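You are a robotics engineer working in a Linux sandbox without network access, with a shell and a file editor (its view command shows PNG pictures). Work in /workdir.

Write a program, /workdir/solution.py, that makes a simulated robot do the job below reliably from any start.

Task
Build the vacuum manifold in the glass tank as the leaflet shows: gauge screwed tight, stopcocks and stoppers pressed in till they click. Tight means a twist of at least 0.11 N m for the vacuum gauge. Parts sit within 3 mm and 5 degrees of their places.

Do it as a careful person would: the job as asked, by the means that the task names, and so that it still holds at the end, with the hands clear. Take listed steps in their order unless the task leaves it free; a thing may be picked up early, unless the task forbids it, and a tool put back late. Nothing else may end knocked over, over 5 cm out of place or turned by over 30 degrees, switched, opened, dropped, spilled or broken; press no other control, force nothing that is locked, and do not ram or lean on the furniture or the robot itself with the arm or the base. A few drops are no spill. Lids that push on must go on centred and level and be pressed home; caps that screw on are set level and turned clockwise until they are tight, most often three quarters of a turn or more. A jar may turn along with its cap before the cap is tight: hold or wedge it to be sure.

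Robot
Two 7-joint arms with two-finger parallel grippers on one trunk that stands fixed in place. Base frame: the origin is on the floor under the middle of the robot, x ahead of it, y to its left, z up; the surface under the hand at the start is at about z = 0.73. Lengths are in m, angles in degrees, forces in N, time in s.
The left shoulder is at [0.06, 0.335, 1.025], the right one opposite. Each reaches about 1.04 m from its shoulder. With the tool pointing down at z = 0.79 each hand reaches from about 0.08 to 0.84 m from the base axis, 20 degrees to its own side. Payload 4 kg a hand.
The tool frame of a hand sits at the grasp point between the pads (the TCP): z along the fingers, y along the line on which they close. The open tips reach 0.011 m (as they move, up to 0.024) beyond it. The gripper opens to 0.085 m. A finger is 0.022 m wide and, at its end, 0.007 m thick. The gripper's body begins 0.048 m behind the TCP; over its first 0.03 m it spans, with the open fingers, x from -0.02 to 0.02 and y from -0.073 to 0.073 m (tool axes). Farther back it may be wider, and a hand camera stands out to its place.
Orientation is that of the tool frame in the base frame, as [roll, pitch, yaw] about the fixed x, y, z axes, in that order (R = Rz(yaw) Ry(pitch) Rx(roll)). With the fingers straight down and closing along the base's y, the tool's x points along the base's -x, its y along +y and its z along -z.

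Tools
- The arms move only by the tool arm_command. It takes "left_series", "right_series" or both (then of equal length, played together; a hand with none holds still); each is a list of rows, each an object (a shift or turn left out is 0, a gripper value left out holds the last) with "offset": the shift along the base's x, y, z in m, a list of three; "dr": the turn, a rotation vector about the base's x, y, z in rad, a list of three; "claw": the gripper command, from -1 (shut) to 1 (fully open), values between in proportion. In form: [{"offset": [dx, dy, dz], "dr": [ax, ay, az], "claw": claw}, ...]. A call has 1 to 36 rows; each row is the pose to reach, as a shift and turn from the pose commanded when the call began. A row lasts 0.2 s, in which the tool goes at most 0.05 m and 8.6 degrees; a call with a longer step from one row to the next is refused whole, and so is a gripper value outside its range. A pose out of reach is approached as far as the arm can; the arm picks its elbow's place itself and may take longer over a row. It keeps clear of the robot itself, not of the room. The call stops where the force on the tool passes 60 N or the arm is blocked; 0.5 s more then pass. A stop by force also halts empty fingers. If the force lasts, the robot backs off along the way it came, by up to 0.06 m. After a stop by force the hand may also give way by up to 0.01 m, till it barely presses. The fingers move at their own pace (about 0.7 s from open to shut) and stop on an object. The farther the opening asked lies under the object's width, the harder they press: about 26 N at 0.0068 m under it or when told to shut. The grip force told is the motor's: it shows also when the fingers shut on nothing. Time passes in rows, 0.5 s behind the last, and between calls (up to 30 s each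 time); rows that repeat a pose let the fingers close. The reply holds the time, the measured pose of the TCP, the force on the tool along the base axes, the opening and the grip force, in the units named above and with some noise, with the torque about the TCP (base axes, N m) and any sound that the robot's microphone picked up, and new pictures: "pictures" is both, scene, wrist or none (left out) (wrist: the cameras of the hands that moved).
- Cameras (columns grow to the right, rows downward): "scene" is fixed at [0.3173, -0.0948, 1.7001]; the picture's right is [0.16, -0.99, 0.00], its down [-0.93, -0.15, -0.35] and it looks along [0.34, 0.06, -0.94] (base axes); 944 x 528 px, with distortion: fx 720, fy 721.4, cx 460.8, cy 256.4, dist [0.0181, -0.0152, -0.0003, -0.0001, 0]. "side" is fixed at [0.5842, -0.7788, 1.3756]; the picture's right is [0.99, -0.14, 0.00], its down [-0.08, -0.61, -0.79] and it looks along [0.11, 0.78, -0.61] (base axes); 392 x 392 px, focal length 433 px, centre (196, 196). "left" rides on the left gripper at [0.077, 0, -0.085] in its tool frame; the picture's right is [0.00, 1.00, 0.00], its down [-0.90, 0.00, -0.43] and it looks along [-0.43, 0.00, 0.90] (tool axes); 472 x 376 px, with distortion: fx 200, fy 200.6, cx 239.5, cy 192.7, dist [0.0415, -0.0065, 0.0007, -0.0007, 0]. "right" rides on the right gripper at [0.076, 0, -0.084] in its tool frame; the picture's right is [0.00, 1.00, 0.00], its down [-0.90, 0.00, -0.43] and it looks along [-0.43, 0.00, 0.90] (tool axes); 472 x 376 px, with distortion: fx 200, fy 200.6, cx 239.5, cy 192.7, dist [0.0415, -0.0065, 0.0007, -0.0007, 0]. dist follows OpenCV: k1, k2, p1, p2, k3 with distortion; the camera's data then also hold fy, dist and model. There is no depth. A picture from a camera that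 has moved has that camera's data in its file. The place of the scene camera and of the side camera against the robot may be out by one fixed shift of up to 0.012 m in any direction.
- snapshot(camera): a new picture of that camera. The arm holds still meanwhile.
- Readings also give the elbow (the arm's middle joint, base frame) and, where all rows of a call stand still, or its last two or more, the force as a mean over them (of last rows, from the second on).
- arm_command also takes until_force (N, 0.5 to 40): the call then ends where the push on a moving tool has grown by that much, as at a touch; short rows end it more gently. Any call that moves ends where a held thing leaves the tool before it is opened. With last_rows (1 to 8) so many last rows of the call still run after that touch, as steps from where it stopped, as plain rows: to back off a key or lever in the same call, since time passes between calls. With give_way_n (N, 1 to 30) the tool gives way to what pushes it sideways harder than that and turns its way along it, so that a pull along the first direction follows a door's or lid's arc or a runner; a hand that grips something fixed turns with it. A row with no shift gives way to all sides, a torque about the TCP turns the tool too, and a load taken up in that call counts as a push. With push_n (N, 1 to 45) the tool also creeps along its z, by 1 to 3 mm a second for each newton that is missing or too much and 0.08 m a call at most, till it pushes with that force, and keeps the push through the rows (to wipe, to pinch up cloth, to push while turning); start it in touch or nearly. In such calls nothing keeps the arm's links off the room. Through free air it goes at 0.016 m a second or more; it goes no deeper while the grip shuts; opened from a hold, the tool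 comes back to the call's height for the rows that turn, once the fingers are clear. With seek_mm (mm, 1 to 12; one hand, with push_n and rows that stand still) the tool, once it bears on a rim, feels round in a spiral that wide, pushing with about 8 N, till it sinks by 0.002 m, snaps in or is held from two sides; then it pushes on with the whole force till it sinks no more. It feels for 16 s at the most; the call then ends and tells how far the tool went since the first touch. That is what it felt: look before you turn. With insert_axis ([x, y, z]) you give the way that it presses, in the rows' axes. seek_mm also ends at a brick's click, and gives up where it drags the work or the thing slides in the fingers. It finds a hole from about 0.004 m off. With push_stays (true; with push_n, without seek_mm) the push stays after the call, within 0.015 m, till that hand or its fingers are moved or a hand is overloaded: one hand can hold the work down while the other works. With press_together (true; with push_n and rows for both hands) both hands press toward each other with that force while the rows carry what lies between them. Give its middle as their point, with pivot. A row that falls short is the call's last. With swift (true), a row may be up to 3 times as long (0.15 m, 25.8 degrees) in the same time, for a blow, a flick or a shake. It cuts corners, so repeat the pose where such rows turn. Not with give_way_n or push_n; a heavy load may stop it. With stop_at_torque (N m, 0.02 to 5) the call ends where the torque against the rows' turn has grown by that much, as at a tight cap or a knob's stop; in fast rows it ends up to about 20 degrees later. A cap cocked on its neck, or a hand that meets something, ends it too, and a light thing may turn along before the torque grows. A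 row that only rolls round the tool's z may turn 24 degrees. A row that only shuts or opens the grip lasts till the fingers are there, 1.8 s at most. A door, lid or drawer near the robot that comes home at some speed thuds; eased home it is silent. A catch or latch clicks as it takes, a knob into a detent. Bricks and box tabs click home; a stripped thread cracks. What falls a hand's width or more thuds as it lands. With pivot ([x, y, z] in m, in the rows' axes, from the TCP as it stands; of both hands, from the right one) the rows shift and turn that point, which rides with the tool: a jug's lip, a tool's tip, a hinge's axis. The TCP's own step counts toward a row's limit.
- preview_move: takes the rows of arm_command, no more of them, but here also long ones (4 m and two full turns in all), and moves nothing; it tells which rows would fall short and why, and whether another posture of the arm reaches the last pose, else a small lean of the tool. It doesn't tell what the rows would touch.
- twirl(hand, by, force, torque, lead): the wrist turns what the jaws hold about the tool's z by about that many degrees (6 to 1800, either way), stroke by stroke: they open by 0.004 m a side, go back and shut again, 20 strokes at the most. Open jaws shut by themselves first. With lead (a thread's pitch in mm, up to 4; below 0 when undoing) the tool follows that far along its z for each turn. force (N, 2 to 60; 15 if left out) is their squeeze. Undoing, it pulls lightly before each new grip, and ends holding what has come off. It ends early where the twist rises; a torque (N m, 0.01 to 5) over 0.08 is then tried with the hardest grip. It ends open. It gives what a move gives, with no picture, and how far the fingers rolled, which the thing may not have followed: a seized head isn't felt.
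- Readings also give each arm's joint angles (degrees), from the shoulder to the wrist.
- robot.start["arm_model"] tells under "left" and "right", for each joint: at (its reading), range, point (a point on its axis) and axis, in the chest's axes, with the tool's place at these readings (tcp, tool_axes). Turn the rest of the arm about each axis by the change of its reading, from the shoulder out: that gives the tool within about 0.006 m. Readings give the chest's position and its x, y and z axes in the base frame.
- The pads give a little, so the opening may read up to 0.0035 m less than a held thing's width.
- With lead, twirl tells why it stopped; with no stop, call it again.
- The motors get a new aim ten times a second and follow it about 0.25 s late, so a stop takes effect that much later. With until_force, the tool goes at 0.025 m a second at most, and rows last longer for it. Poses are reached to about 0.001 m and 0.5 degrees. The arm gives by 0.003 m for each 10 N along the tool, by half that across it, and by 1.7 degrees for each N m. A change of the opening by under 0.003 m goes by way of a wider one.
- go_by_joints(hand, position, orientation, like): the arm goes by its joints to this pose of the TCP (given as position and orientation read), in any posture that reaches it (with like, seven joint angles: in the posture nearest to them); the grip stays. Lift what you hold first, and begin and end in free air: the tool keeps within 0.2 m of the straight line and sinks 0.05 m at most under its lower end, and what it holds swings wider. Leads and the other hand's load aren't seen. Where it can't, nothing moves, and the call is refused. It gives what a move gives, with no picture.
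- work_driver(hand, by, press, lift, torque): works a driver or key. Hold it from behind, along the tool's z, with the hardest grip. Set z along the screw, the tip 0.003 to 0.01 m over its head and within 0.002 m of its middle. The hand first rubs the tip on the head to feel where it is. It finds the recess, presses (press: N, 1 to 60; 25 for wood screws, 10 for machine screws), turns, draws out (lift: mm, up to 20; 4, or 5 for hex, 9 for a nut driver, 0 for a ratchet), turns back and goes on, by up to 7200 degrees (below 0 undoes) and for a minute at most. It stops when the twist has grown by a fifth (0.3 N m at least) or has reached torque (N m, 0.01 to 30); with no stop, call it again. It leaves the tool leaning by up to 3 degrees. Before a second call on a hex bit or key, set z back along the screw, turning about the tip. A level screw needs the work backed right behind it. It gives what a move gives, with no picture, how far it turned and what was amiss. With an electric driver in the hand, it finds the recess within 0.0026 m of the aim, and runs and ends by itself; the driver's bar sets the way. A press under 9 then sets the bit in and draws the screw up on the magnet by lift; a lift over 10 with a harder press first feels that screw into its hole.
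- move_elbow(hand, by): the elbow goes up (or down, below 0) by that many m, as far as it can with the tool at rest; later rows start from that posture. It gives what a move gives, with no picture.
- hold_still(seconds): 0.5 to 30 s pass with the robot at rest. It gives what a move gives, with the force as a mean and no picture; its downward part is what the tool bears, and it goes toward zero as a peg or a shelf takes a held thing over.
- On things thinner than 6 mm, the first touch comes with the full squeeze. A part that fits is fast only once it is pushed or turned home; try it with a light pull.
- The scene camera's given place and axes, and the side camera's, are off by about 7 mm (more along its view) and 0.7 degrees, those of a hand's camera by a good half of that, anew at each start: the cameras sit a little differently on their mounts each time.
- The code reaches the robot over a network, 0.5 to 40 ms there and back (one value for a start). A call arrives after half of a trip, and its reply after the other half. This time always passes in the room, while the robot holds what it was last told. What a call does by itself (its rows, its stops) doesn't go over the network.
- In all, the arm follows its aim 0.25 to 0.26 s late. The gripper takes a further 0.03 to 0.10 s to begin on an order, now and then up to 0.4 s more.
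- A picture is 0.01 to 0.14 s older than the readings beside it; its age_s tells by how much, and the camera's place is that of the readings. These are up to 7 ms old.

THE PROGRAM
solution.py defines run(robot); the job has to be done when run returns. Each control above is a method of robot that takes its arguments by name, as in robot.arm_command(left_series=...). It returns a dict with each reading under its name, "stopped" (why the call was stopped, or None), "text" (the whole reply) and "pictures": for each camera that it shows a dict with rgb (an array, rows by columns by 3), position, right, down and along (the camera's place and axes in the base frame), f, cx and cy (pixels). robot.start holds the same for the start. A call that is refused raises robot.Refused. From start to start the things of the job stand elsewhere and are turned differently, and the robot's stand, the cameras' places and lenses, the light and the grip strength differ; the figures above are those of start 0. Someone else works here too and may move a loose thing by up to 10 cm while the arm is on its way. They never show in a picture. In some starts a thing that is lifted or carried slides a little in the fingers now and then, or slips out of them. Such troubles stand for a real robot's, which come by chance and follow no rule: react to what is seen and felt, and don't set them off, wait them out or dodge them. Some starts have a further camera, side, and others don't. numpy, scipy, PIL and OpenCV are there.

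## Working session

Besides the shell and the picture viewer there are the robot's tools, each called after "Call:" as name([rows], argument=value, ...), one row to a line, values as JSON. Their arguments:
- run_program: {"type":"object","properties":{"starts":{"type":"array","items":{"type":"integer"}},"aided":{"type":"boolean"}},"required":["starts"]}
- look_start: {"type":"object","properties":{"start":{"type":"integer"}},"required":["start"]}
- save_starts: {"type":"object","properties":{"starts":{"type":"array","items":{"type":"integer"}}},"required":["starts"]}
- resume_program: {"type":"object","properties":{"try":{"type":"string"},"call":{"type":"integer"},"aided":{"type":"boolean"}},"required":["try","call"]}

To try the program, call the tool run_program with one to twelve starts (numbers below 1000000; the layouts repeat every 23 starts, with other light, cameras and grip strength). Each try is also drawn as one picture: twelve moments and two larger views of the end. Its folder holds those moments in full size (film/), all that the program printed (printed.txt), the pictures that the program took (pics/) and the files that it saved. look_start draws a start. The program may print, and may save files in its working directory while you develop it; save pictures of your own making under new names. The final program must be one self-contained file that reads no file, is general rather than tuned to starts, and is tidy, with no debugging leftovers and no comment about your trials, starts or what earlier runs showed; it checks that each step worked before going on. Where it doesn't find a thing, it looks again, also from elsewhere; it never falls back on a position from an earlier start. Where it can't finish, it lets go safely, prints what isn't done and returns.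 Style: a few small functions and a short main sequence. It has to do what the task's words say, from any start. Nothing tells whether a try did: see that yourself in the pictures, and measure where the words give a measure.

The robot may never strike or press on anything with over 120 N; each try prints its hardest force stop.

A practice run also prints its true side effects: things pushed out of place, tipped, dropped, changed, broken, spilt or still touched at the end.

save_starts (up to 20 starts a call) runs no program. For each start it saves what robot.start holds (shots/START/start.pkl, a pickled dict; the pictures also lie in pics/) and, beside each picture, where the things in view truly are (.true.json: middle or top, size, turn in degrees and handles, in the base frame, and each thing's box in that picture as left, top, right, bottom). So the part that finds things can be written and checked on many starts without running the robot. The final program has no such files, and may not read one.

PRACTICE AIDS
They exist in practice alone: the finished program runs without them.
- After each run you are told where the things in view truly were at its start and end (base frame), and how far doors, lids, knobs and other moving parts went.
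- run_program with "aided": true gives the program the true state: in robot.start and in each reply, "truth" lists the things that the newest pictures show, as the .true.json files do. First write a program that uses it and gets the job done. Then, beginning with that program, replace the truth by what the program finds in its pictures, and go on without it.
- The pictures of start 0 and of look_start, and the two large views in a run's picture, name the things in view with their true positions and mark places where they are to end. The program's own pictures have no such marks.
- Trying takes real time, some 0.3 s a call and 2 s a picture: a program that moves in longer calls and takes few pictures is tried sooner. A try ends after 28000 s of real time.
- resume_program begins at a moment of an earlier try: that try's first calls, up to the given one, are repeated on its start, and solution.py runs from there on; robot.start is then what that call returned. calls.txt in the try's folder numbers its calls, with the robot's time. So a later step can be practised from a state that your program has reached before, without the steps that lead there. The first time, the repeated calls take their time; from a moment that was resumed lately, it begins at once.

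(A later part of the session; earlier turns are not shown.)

```bash
cd /workdir && cat src/h_plan.py src/i_act.py
```

```text
# ---------------------------------------------------------------- choosing a grasp

Grip = namedtuple('Grip', 'width low high alike')
GRIPS = {'rack': Grip(14, 46, 81, 180), 'gasket': Grip(60, 6, 11.6, 180), 'cover': Grip(60, 5, 18, 180),
         'tube': Grip(16, 40, 75, 15), 'gauge': Grip(37.7, 23, 40, 15), 'stopcock': Grip(14.5, 9, 33, 360),
         'stopper': Grip(17.8, 7, 19, 15), **dict.fromkeys(CARTRIDGES, Grip(19.4, 61.5, 70, 15))}
LEANS = np.array([0, 8, 16, 25, 35, 45, 55, 70, 90, 110, 125, 135])
SPARE, NARROW = np.array([22, 11, 5]), np.array([0, 0.6, 1.6])
Move = namedtuple('Move', 'cost arm grasp width opening seat spin release')


class Seat:
    """A place for a part on a base: a thing, another seat or None for the table. The part sinks into it by
    depth, the last of which it may drop. A seat that is not final is only a rest on the way."""

    def __init__(self, kind, base, offset, depth=0, drop=0, final=True):
        self.kind, self.base, self.offset, self.depth, self.drop, self.final = kind, base, offset, depth, drop, final
        self.thing, self.done = None, False

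    def vacate(self):
        self.thing.seat, self.thing = None, None

    @property
    def footing(self):
        return getattr(self.base, 'thing', self.base)

    @property
    def goal(self):
        return (self.footing.pose if self.footing else self.base.goal if self.base else frame()) @ self.offset


def sunk(thing, things):
    """How far a part has to rise to be clear of the hole that it may stand in."""
    return max(support(thing.middle + Z * 100, [t for t in things if t is not thing]) - thing.skin[:, 2].min(), 0)


@functools.cache
def grasps(kind):
    """Poses of the tool in the part's frame, by turn about its axis and by style, and what speaks against each."""
    width, low, high, _ = GRIPS[kind]
    long = width > 50
    styles = lattice(np.unique([LEANS, -LEANS]), (2, 4, 7, 11), (-50, -25, 0, 25, 50) if long else (-9, -5, 0, 5, 9))
    steep = np.abs(styles[:, 0]) < 30
    lean, depth, aside = styles[steep if long else (styles[:, 2] == 0) | ~steep].T
    height = np.where(np.abs(lean) > 90, min(low + 6, (low + high) / 2), max(high - 6, (low + high) / 2))
    tools = (frame(np.outer(aside * long, X) + np.outer(height, Z), turn(np.outer(lean, Y)) @ DOWN)
             @ frame(np.outer(aside * (not long), X) + np.outer(depth - fingertip(width), Z)))
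    line = local(tools, np.outer(spread(low, high, 0.5), Z)) + (X * long * aside[:, None])[:, None] @ tools[:, :3, :3]
    touch = np.sum((np.abs(line[..., 0]) < 11) & (line[..., 2] < fingertip(width)), 1) / 2
    costs = 2.5 * ramp(touch, min(high - low, 12), 4) + NEVER * (touch < 4) + (11 - depth) / 8 + np.abs(aside) / 12
    costs += 6 * long * ramp(depth + high - height, 9, 5)
    tools = frame(axes=turn(np.outer(range(0, 360, 180 if long else 15), Z)))[:, None] @ tools
    if kind == 'stopcock':
        costs = costs + 3 * ramp(tools[..., 1, 0], -0.75, 0.7) + 1.5 * (np.arange(24) % 3 > 0)[:, None]
    return tools, costs + NEVER * np.array([clashes(SHAPES[kind], some, width, low) for some in tools])


def clashes(shape, tools, width, low):
    """For each pose of the hand, whether it touches the part other than with its pads."""
    body = local(tools, shape.skin[shape.skin[:, 2] > low - 12][::3])
    lever = local(tools, shape.skin[shape.colours == 'red'])
    return np.any([distance_to(solid, skin).min(-1, initial=NEVER) < room
                   for skin, spare, room in ((body, 3, 0.7), (lever, 0, 2))
                   for solid in hand_shape(round(width + spare)).solids[:7]], 0)


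class Planner:
    """Weighs the ways to take a part to a seat, also by way of places where it is set down and gripped anew."""

    def __init__(self, bench, thing, later=()):
        self.bench, self.thing, self.kind, self.width = bench, thing, thing.kind, GRIPS[thing.kind].width
        self.others = bench.others(thing)
        self.now = Relief(self.others, bench.wall)
        self.then = Relief([*self.others, *later], bench.wall) if later else self.now
        self.tools, self.own = grasps(self.kind)
        self.pickups = self.own + self.table(thing.pose, self.now, sunk(thing, self.others))

    def crowding(self, tools, relief, width):
        """For each of SPARE, what speaks against these poses of the hand, opened by so much more than the width."""
        costs = []
        for some in batches(np.float32(tools)):
            skins = [apply(some, np.float32(hand_shape(min(round(width + spare), 85)).skin)) for spare in (0, *SPARE)]
            shut, *opened = map(relief.crowding, skins)
            costs.append(np.maximum(shut, opened).T + NARROW + 3 * (self.bench.room.depth(skins[0], 0) > 0)[:, None])
        return np.concatenate(costs)

    def opening(self, tool, relief, width):
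        return min(width + SPARE[np.argmin(self.crowding(tool[None], relief, width))], 85)

    def effort(self, tools, lift=0):
        """By arm, how hard it is to reach these poses and to rise from them."""
        lean, efforts = 180 - tilt(tools), []
        for arm in self.bench.arms:
            strain = np.maximum(arm.strain(tools), arm.strain(shifted(tools, Z * (lift + 25))))
            efforts.append(lean / 12 + strain + 5 * arm.blind + NEVER * ((strain >= 1) | (lean > 58)))
        return np.array(efforts)

    def table(self, pose, relief, lift=0):
        """By arm, turn and style: what speaks against that grasp on the part in this pose."""
        tools = pose @ self.tools
        effort, costs = self.effort(tools, lift), np.full(tools.shape[:2], float(NEVER))
        open_ = self.own.min(0) + effort.min(0) < NEVER
        costs[open_] = self.crowding(tools[open_], relief, self.width).min(1) if open_.any() else NEVER
        return np.float32(costs + effort)

    def arrivals(self, seat, relief, alike):
        """The tables for a seat, with the part turned about its axis by each multiple of an angle."""
        table = self.table(shifted(seat.goal, Z * seat.drop), relief, seat.depth - seat.drop)
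        return [(np.roll(table, -angle * table.shape[1] // 360, 1), seat, angle) for angle in range(0, 360, alike)]

    def free_spots(self, count):
        """The places on the table, near the robot, that are farthest from everything and from its edges."""
        cells = lattice(spread(-290, 290, 8), spread(-335, -40, 8), [0])
        spots = apply(self.others[0].table, cells)
        inside = np.minimum(TABLE_HALF - np.abs(cells[:, 0]), cells[:, 1] - TABLE_FRONT)
        handy = 0.4 * np.minimum(inside, 80) - norm(spots - [520, 0, TABLE]) / 20
        points = np.vstack([thing.skin[::3] for thing in self.bench.things] + self.bench.blocked)
        room = KDTree(points[:, :2]).query(spots[:, :2])[0]
        for _ in range(count):
            best = np.argmax(np.minimum(room, 80) + handy - NEVER * (room < self.thing.shape.radius + 6))
            if room[best] > self.thing.shape.radius + 6:
                yield spots[best]
            room = np.minimum(room, norm(spots - spots[best]) / 2)

    def upright_rests(self):
        for stand in self.others:
            for pose in homes(stand, self.kind, 1.5):
                seat = Seat(self.kind, stand, pose, stand.shape.height - pose[2, 3], final=False)
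                if not any(t.shape.small and norm((t.middle - seat.goal[:3, 3])[:2]) < 32 for t in self.others):
                    yield seat, 1
        for spot in self.free_spots(3):
            yield Seat(self.kind, None, frame(spot), final=False), 0 if self.kind == 'stopper' else 6

    def lying_rests(self):
        """A part that comes from upside down may have to be let go a little over the table."""
        heights = (0, 10) if tilt(self.thing.pose) > 135 else (0,)
        for spot, angle, height in itertools.product(self.free_spots(2), range(0, 360, 45), heights):
            pose = set_down(self.kind, turn(Z * angle) @ turn(X * 90) @ turn(Z * 180))
            pose = shifted(pose, spot - apply(pose, self.thing.shape.middle) * [1, 1, 0] + Z * height)
            yield Seat(self.kind, None, pose, final=False), height

    def moves(self, seat, detours, direct=True):
        """The first moves of the ways to the seat with up to so many rests, the best first."""
        if self.pickups.min() >= NEVER:
            return
        options = self.arrivals(seat, self.then, GRIPS[self.kind].alike)
        final = len(options)
        for rests in (self.upright_rests, self.lying_rests)[:detours]:
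            onward = self.own + np.min([table for table, *_ in options], 0)
            for rest, extra in rests():
                for table, _, angle in self.arrivals(rest, self.then, 15):
                    if tilt(rest.goal) < 1 or GRIPS[self.kind].alike == 15 or not 110 < angle < 250:
                        options.append((table + float(np.min(table + onward) + 3 + extra), rest, angle))
        options = options[0 if direct else final:]
        onward = np.array([table for table, *_ in options] or [self.own[None] + NEVER])
        totals = self.pickups + onward.min(0)
        while totals.min() < NEVER:
            best = arm, *grasp = np.unravel_index(np.argmin(totals), totals.shape)
            _, seat, angle = options[np.argmin(onward[(slice(None), *best)])]
            tool, spin = self.tools[tuple(grasp)], frame(axes=turn(Z * angle))
            opening = self.opening(self.thing.pose @ tool, self.now, self.width)
            release = self.opening(shifted(seat.goal, Z * seat.drop) @ spin @ tool, self.then, self.width)
            yield Move(totals[best], self.bench.arms[arm], tool, self.width, opening, seat, spin, release)
            unlike = norm(self.tools[..., :3, 2] - tool[:3, 2]) + norm(self.tools[..., :3, 1] - tool[:3, 1])
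            totals[arm][unlike < 0.3] = NEVER

    def pinches(self):
        """Moves that take the part as it lies, by any grasp that holds it, to a free place; the best first."""
        if self.pickups.min() < 5:
            return
        thing, leans = self.thing, np.r_[[(0, 0)], lattice((12, 19, 26, 36, 47, 56), range(0, 360, 20))]
        spin, lean = lattice(range(0, 360, 15), range(len(leans))).T
        axes = attitude(spin, heading(leans[lean, 1]) * leans[lean, :1])
        tools = frame(thing.middle, axes[np.abs(axes[:, 2, 1]) < 0.35])
        offsets = frame(lattice((-12, -6, 0, 6, 12), [0], spread(-26, -11, 1.5)))
        tools = (tools[self.effort(tools).min(0) < NEVER][:, None] @ offsets).reshape(-1, 4, 4)
        tools, widths, costs = map(np.concatenate, zip(*[pinched(thing, some) for some in batches(tools)]))
        costs, openings = costs + self.effort(tools, sunk(thing, self.others)), widths + 0
        itself = Relief([thing], 0)
        for width in np.unique(widths):
            spares = np.minimum(width + SPARE, 85)
            for some in batches(np.flatnonzero(widths == width)):
                crowding = self.crowding(tools[some], self.now, width) + NEVER * np.transpose(
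                    [itself.depth(apply(tools[some], hand_shape(opening).skin), 0) > 0 for opening in spares])
                costs[:, some], openings[some] = costs[:, some] + crowding.min(1), spares[crowding.argmin(1)]
        lying = shifted(thing.pose, -thing.middle * [1, 1, 0] - Z * thing.skin[:, 2].min())
        rests = np.array([frame(spot, turn(Z * angle)) @ lying for spot in self.free_spots(2)
                          for angle in range(0, 360, 30)])
        for arm, i in sorted(np.argwhere(costs < NEVER), key=lambda at: costs[tuple(at)]) if len(rests) else ():
            grasp = inv(thing.pose) @ tools[i]
            there = self.effort(rests @ grasp)[arm] + self.crowding(rests @ grasp, self.now, widths[i])[:, 0]
            if there.min() < NEVER:
                rest, release = Seat(self.kind, None, rests[np.argmin(there)], final=False), min(widths[i] + 22, 85)
                yield Move(costs[arm, i], self.bench.arms[arm], grasp, widths[i], openings[i], rest, frame(), release)


def pinched(thing, tools):
    """Of these poses of the hand, centred on the part, those whose pads would reach past its widest place on
    both sides; with the width there, and what speaks against each."""
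    skin, tip = local(np.float32(tools), np.float32(thing.skin[::2])), fingertip(GRIPS[thing.kind].width)
    depth, contacts, margins = tip - 2 - skin[..., 2], [], []
    for side in (-1, 1):
        out = np.where((np.abs(skin[..., 0]) < 11) & (depth > -8), side * skin[..., 1], -NEVER)
        touching = out > out.max(1, keepdims=True) - 0.4
        margins.append(np.max(np.where(touching, depth, -NEVER), 1))
        touching &= depth >= np.minimum(margins[-1], -2)[:, None]
        contacts.append(np.sum(skin * touching[..., None], 1) / touching.sum(1, keepdims=True))
    span, middle = contacts[1] - contacts[0], (contacts[0] + contacts[1]) / 2
    width, slant = np.int_(np.rint(np.clip(span[:, 1], 0, 85))), norm(unit(span)[:, ::2])
    margin = np.min([*margins, 9 - np.abs(middle[:, 0])], 0)
    good = (margin > -0.5) & (slant < 0.6) & (width > GRIPS[thing.kind].width - 2) & (width < 78)
    tools = tools @ frame(middle * Y + np.outer(tip - fingertip(width), Z))
    return tools[good], width[good], (12 * slant + 10 * ramp(margin, 4, -0.5) + 8 * np.abs(tools[:, 2, 1]))[good]


# ---------------------------------------------------------------- picking and placing

DOWNWARD, WARY = {'insert_axis': [0, 0, -1]}, {'until_force': 7}
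PRESS = {'rack': 3, 'gasket': 5, 'cover': 8, 'gauge': 4}
LEEWAY = {'gasket': 1.7, 'cover': 1.2, 'gauge': 2.5, 'tube': 5, 'rack': 9, 'cartridge': 3.5}
CLICKS = ('stopcock', 'stopper')
EDGING = [(-2.5, -1.5, 2.5, 3, 6), (-2.5, -1.5, -3, 3, 6), (1.5, -1.5, -3, 3, 6), (1.5, -1.5, -3, 0, 6),
          (1.5, 1.5, -3, 0, 6), (1.5, 1.5, -3.5, 0, 0), (0.5, 0.5, -5, 0, 0)]
CROSS = np.array([0 * X, X, -X, 0 * X, Y, -Y, 0 * X])
DAB, THREAD, TIGHT = np.array([3, -4]), 3, 0.22


def hover(bench, arm, focus, where, height, opening=None):
    """Come down to this height over where(), a pose that follows the thing in focus, and look at it."""
    def tips():
        return apply(where(), Z * 20)

    tall = max([OVERHEAD] + [t.skin[:, 2].max() for t in bench.others(arm.load)[1:]
                             if norm((t.middle - tips())[:2]) < 120 + t.shape.radius])
    outline = apply(where(), arm.outline())
    safe = max(tall + 12 - outline[:, 2].min(), min(bench.room.depth(outline, 0), 250))
    bench.travel(arm, arm.shaft(where(), 0, max(safe, height))[-1], opening)
    bench.check(arm, tips(), focus)
    if safe > height + 15:
        arm.go(arm.shaft(where(), safe, height), 20, **WARY)
        bench.check(arm, tips(), focus)


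def grip(move, thing):
    """Shut the fingers on the thing, which thereby comes to their middle and squares up with them."""
    arm = move.arm
    arm.grip(0)
    if not GRIPS[thing.kind].width - 4.5 < arm.opening < move.width + 2:
        let_go(arm, move.opening, 30)
        raise Trouble(f'the fingers did not shut on the {thing.kind} as they should', thing)
    shift, turning = gap(frame(), inv(thing.pose @ move.grasp) @ arm.pose)
    arm.load, arm.hold = thing, inv(move.grasp @ frame(shift * [1, 0, 1], turn(turning * Y)))


def let_go(arm, opening, rise):
    """Open the fingers, less far if they meet something, and draw the hand up."""
    arm.load = None
    arm.grip(opening)
    if arm.opening < opening - 1.5:
        arm.grip(arm.opening - 2)
    arm.rise(rise)


def landmark(bench, thing):
    """What best shows where a thing is, and the thing's pose on that: for a glass tube it is its stand."""
    stand = bench.the('tube stand')
    for home in homes(stand, 'tube') if stand and thing.kind == 'tube' else ():
        if norm(apply(stand.pose @ home, thing.shape.middle) - thing.middle) < 7:
            return stand, frame(home[:3, 3], stand.pose[:3, :3].T @ thing.pose[:3, :3])
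    return thing, frame()


def take(bench, thing, move):
    """Come down on the thing and grip it."""
    arm, planned = move.arm, thing.pose
    focus, offset = landmark(bench, thing)
    clear = thing.skin[:, 2].max() - apply(thing.pose @ move.grasp, hand_shape(round(move.opening)).skin)[:, 2].min()
    hover(bench, arm, focus, lambda: focus.pose @ offset @ move.grasp, clear + 15, move.opening)
    thing.pose = focus.pose @ offset
    if norm(gap(planned, thing.pose)[0]) > 5 or norm(gap(planned, thing.pose)[1]) > 20:
        raise Trouble(f'the {thing.kind} stands a little otherwise than planned for')
    tool = thing.pose @ move.grasp
    arm.go(arm.shaft(tool, arm.pose[2, 3] - tool[2, 3], clear + 3), 12)
    arm.settle(shifted(tool, Z * (clear + 3)), 1)
    if arm.follow([tool], 4, until_force=4) and arm.pose[2, 3] > tool[2, 3] + 2:
        arm.rise(clear + 10)
        raise Trouble(f'the fingers met something on their way to the {thing.kind}', thing)
    arm.settle(tool)
    grip(move, thing)


def sound_out(arm, seat, spin):
    """Touch the cover beside the seat with the load's foot, which tells how far the load has slid in the fingers."""
    tool = seat.goal @ frame([0, 9, seat.depth - 0.5]) @ spin @ inv(arm.hold)
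    arm.go([shifted(tool, Z * 7)], 8, **WARY)
    if arm.follow([shifted(tool, -Z * 4)], 1, until_force=2.5):
        log('   sounded', round((arm.pose - tool)[2, 3], 1))
        arm.hold = shifted(arm.hold, arm.pose[2, :3] * (tool - arm.pose)[2, 3])
    arm.rise(4)


def shorten_grip(move):
    """Rest the gasket askew on the tank's rim and grip it anew with the very tips, which then clear the rim."""
    arm, gasket = move.arm, move.arm.load
    rest = move.seat.goal @ frame(Z * move.seat.depth, turn(Z * 12)) @ move.spin
    above, below = shifted(rest @ inv(arm.hold), np.outer((6, -6), Z))
    arm.go([above], 8, **WARY)
    arm.follow([below], 1, until_force=2.5)
    arm.load, gasket.pose = None, shifted(rest, (arm.pose - above)[:3, 3] * [1, 1, 0])
    arm.grip(move.width + 10)
    tool = shifted(arm.pose, Z * (rest[2, 3] + 6.5 - apply(arm.pose, hand_shape(move.width).skin)[:, 2].min()))
    arm.go([tool], 3)
    arm.settle(tool)
    grip(move._replace(grasp=inv(gasket.pose) @ tool), gasket)
    arm.rise(5)


def dab_in(arm, seat, spin):
    """Get the foot of a small part into the seat: bring it down lightly where the hole is likeliest, till it sinks.
    Close to the hole it stops a little lower, on the chamfer."""
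    spots = lattice(spread(-3, 3, 0.25), spread(-3, 3, 0.25), spread(-1, 1, 0.25))
    odds = np.exp(-1.4 * norm(spots[:, :2]) - 2 * np.abs(spots[:, 2]))
    for attempt in range(13):
        aim = spots[np.argmax(odds)] * [1, 1, 0] + np.outer(seat.depth + DAB, Z)
        above, below = seat.goal @ frame(aim) @ spin @ inv(arm.hold)
        arm.go([above], 8, **({} if attempt else WARY))
        arm.settle(above, 0.5)
        arm.follow([below], 1, until_force=2.5)
        foot = local(seat.goal, arm.load.pose[:3, 3]) - Z * seat.depth
        log('   dab', attempt, foot, gap(seat.goal @ spin, arm.load.pose)[1])
        if foot[2] < -2:
            return True
        away = norm((spots - foot)[:, :2])
        surprise = foot[2] - spots[:, 2] + 1.1 * (1 - ramp(away, 0.8, 1.6))
        odds *= (1 - 0.8 * np.exp(-(away / 0.8) ** 2)) * (0.12 + np.exp(-(surprise / 0.5) ** 2))
    return False


def edge_in(arm, seat, spin):
    """Get the foot of a long part into the seat, one end first and then one side; else the other way round."""
    skin = arm.load.shape.skin
    corner = skin[skin[:, 2] < 0.1].max(0)
    way = np.array([frame(corner + [x, y, seat.depth + z], turn([-roll, pitch, 0])) @ frame(-corner)
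                    for x, y, z, pitch, roll in EDGING])
    ways = [seat.goal @ flip @ way @ flip @ spin @ inv(arm.hold) for flip in (frame(), frame(axes=turn(Z * 180)))]
    for first, *rest in sorted(ways, key=lambda poses: max(arm.strain(poses).max(), 0.7)):
        arm.go([first], 8, **WARY)
        arm.settle(first, 1)
        arm.follow(rest, 1, until_force=15)
        log('   edge', local(seat.goal, arm.load.pose[:3, 3]) - Z * seat.depth, gap(seat.goal @ spin, arm.load.pose)[1])
        if local(seat.goal, arm.load.pose[:3, 3])[2] < seat.depth - 2:
            return True
    return False


def press(arm, force):
    arm.command([arm.pose] * 6, push_n=force, give_way_n=1, **DOWNWARD)


def press_to_click(arm, clicks):
    """Press till so many things in all have clicked in; on a cartridge only lightly, or its stopcock pops out."""
    for force in (4, 7, 12) if arm.load.kind == 'stopcock' else (3,):
        if arm.clicks < clicks:
            press(arm, force)


def lower(arm, seat, spin):
    """Lower the load into the seat and press it home. Returns how much is left to go."""
    tool, clicks = seat.goal @ spin @ inv(arm.hold), arm.clicks + (seat.final and seat.kind in CLICKS)
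    drop = seat.drop * (seat.kind != 'gasket')

    def left():
        return arm.pose[2, 3] - tool[2, 3]

    if not seat.depth:
        arm.settle(shifted(tool, Z * 2.5))
    if not seat.depth or (dab_in if arm.load.shape.small else edge_in)(arm, seat, spin):
        line = shifted(arm.pose, -Z * left()) if arm.load.shape.small else tool
        for _ in range(5):
            before = left()
            for height, step in (drop + 4, 5), (drop or (-2 if seat.depth else -8), 1.2):
                if left() > height + step:
                    arm.follow([shifted(line, Z * height)], step, until_force=2.5 if arm.load.shape.small else 4)
            if seat.final and seat.kind in PRESS:
                press(arm, PRESS[seat.kind])
            if left() < drop + 2 or left() > before - 2:
                break
        press_to_click(arm, clicks)
    for reach in (2, 3.5) * (seat.final and seat.kind in ('gasket', 'cover')):
        if left() > 0.7:
            arm.command(paced(shifted(arm.pose, CROSS @ seat.goal[:3, :3].T * reach), reach / 3), push_n=3, **DOWNWARD)
            press(arm, PRESS[seat.kind])
    return left() - drop


def best_outlook(arm, pose, base):
    """The shift of the hand that lets its camera see most of the base, past the load."""
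    shifts = np.concatenate([heading(np.arange(0, 360, 30)) * far for far in (60, 100)])
    points = apply(base.pose, base.shape.edges[:, 0])

    def seen(tool):
        camera = tool @ arm.camera.on_hand
        clear = ~hidden(camera[:3, 3], points, [Thing(arm.load.kind, tool @ arm.hold)])
        return np.mean(arm.camera.sees(arm.camera.pixels(points, camera)) * clear) - ramp(arm.strain(tool), 0.7, 1)

    return max(shifts, key=lambda shift: seen(shifted(pose, shift)) - norm(shift) / 500)


def place(bench, move):
    """Put the load in the move's seat and let go of it."""
    arm, seat, thing, base = move.arm, move.seat, move.arm.load, move.seat.footing

    def tool():
        return seat.goal @ move.spin @ inv(arm.hold)

    aside = best_outlook(arm, shifted(tool(), Z * (seat.depth + 30)), base) if base and not thing.shape.small else 0 * Z
    hover(bench, arm, base, lambda: shifted(tool(), aside), seat.depth + 30)
    heights = max(arm.pose[2, 3] - tool()[2, 3], seat.depth + 10), seat.depth + 6
    arm.go(shifted(tool(), np.outer(heights, Z)), 15, **WARY)
    if seat.final and seat.kind == 'gauge':
        sound_out(arm, seat, move.spin)
    if seat.final and seat.kind == 'gasket':
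        shorten_grip(move)
    log('   aim', thing.kind, seat.goal[:3, 3], arm.clicks)
    clicks, left = arm.clicks, lower(arm, seat, move.spin)
    log('   left', round(left, 1), 'off', (arm.pose - tool())[:2, 3], arm.clicks)
    leeway = LEEWAY.get(family(thing.kind), 2) if seat.depth else 8
    if arm.clicks <= clicks and (seat.final and seat.kind == 'stopcock' or left > leeway):
        arm.rise(seat.depth + 10 - min(left, seat.depth), 4)
        raise Trouble(f'the {thing.kind} did not go in')
    thing.pose = shifted(seat.goal @ move.spin, (arm.pose - tool())[:3, 3] * [1, 1, 0] * (not base))
    if seat.final:
        seat.thing, thing.seat, thing.pose = thing, seat, seat.goal
    let_go(arm, move.release, seat.drop + 45)


def reseat(bench, part, move, clicks):
    """Grip a fitted part again, turn it to the move's seat and press till all that popped out has clicked in."""
    arm = move.arm
    take(bench, part, move)
    if part.kind == 'stopcock':
        angle = gap(part.pose, move.seat.goal)[1][2]
        angles = spread(0, angle + np.clip(angle / 10, -0.5, 0.5), 6)
        arm.follow(turned(arm.pose, np.outer([*angles, angles[-1]], Z), part.pose[:3, 3]))
    if arm.clicks < clicks:
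        arm.follow([shifted(arm.pose, -Z * 2)], 1, until_force=2)
    press_to_click(arm, clicks)
    part.pose = move.seat.goal
    let_go(arm, move.release, 45)


def strokes(bench, gauge):
    """The arm and the poses of its hand, round the gauge clockwise, that make the longest stroke."""
    relief, best = Relief(bench.others(gauge), bench.wall), (0, None, None)
    for arm, lean in itertools.product(bench.arms, (0, 8, -8, 16, -16, 25, -25)):
        tool = frame(Z * 32, turn(Y * lean) @ DOWN) @ frame(Z * (7 - fingertip(38)))
        poses = frame(gauge.pose[:3, 3], turn(np.outer(np.arange(0, -720, -7.5), Z))) @ tool
        free = (arm.strain(shifted(poses, Z * 10)) < 0.8) & (relief.crowding(apply(poses, hand_shape(54).skin)) < 2)
        runs, count = ndimage.label(free)
        for run in (poses[runs == i + 1] for i in range(count)):
            best = max(best, (len(run) - abs(lean) / 2 - 4 * arm.parked, arm, run), key=lambda option: option[0])
    return best[1:]


def creep(arm, poses, axis):
    """Turn on in small steps; returns whether the twist about the upright axis came up to TIGHT."""
    def twist():
        return arm.torque[2] + np.cross(arm.pose[:3, 3] - axis, arm.force)[2] / 1000

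    rest = twist()
    for pose in paced(poses, 10, 4):
        arm.command([frame([*pose[:2, 3], arm.pose[2, 3]], pose[:3, :3])] * 3, push_n=5, **DOWNWARD)
        log('   twist', round(twist() - rest, 2))
        if twist() - rest > TIGHT:
            return True
    return False


def screw_in(bench, gauge):
    """Turn the gauge clockwise in strokes till the twist rises, and then slowly till it is tight."""
    arm, poses = strokes(bench, gauge)
    log('   stroke', arm.hand, len(poses), tilt(poses[0]))
    around, snug = inv(gauge.pose) @ poses, False
    hover(bench, arm, gauge.base, lambda: gauge.pose @ around[0], 30, 54)
    poses = gauge.pose @ around
    for _ in range(30):
        arm.go([poses[0]], 8)
        arm.settle(poses[0])
        arm.grip(0)
        if abs(arm.opening - GRIPS['gauge'].width) > 3:
            let_go(arm, 54, 40)
            raise Trouble('the fingers did not shut on the gauge as they should', bench.the('tank'))
        if snug and creep(arm, poses[:8], gauge.middle):
            return let_go(arm, 54, 40)
        stroke = shifted(poses, Z * (arm.pose - poses[0])[2, 3])
        snug = not snug and arm.follow(stroke, push_n=5, stop_at_torque=0.15, **DOWNWARD)
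        arm.grip(54)
        arm.go(poses[np.argmin(norm(gap(poses, arm.pose)[1]))::-1])
    raise Trouble('the gauge did not get tight')
```

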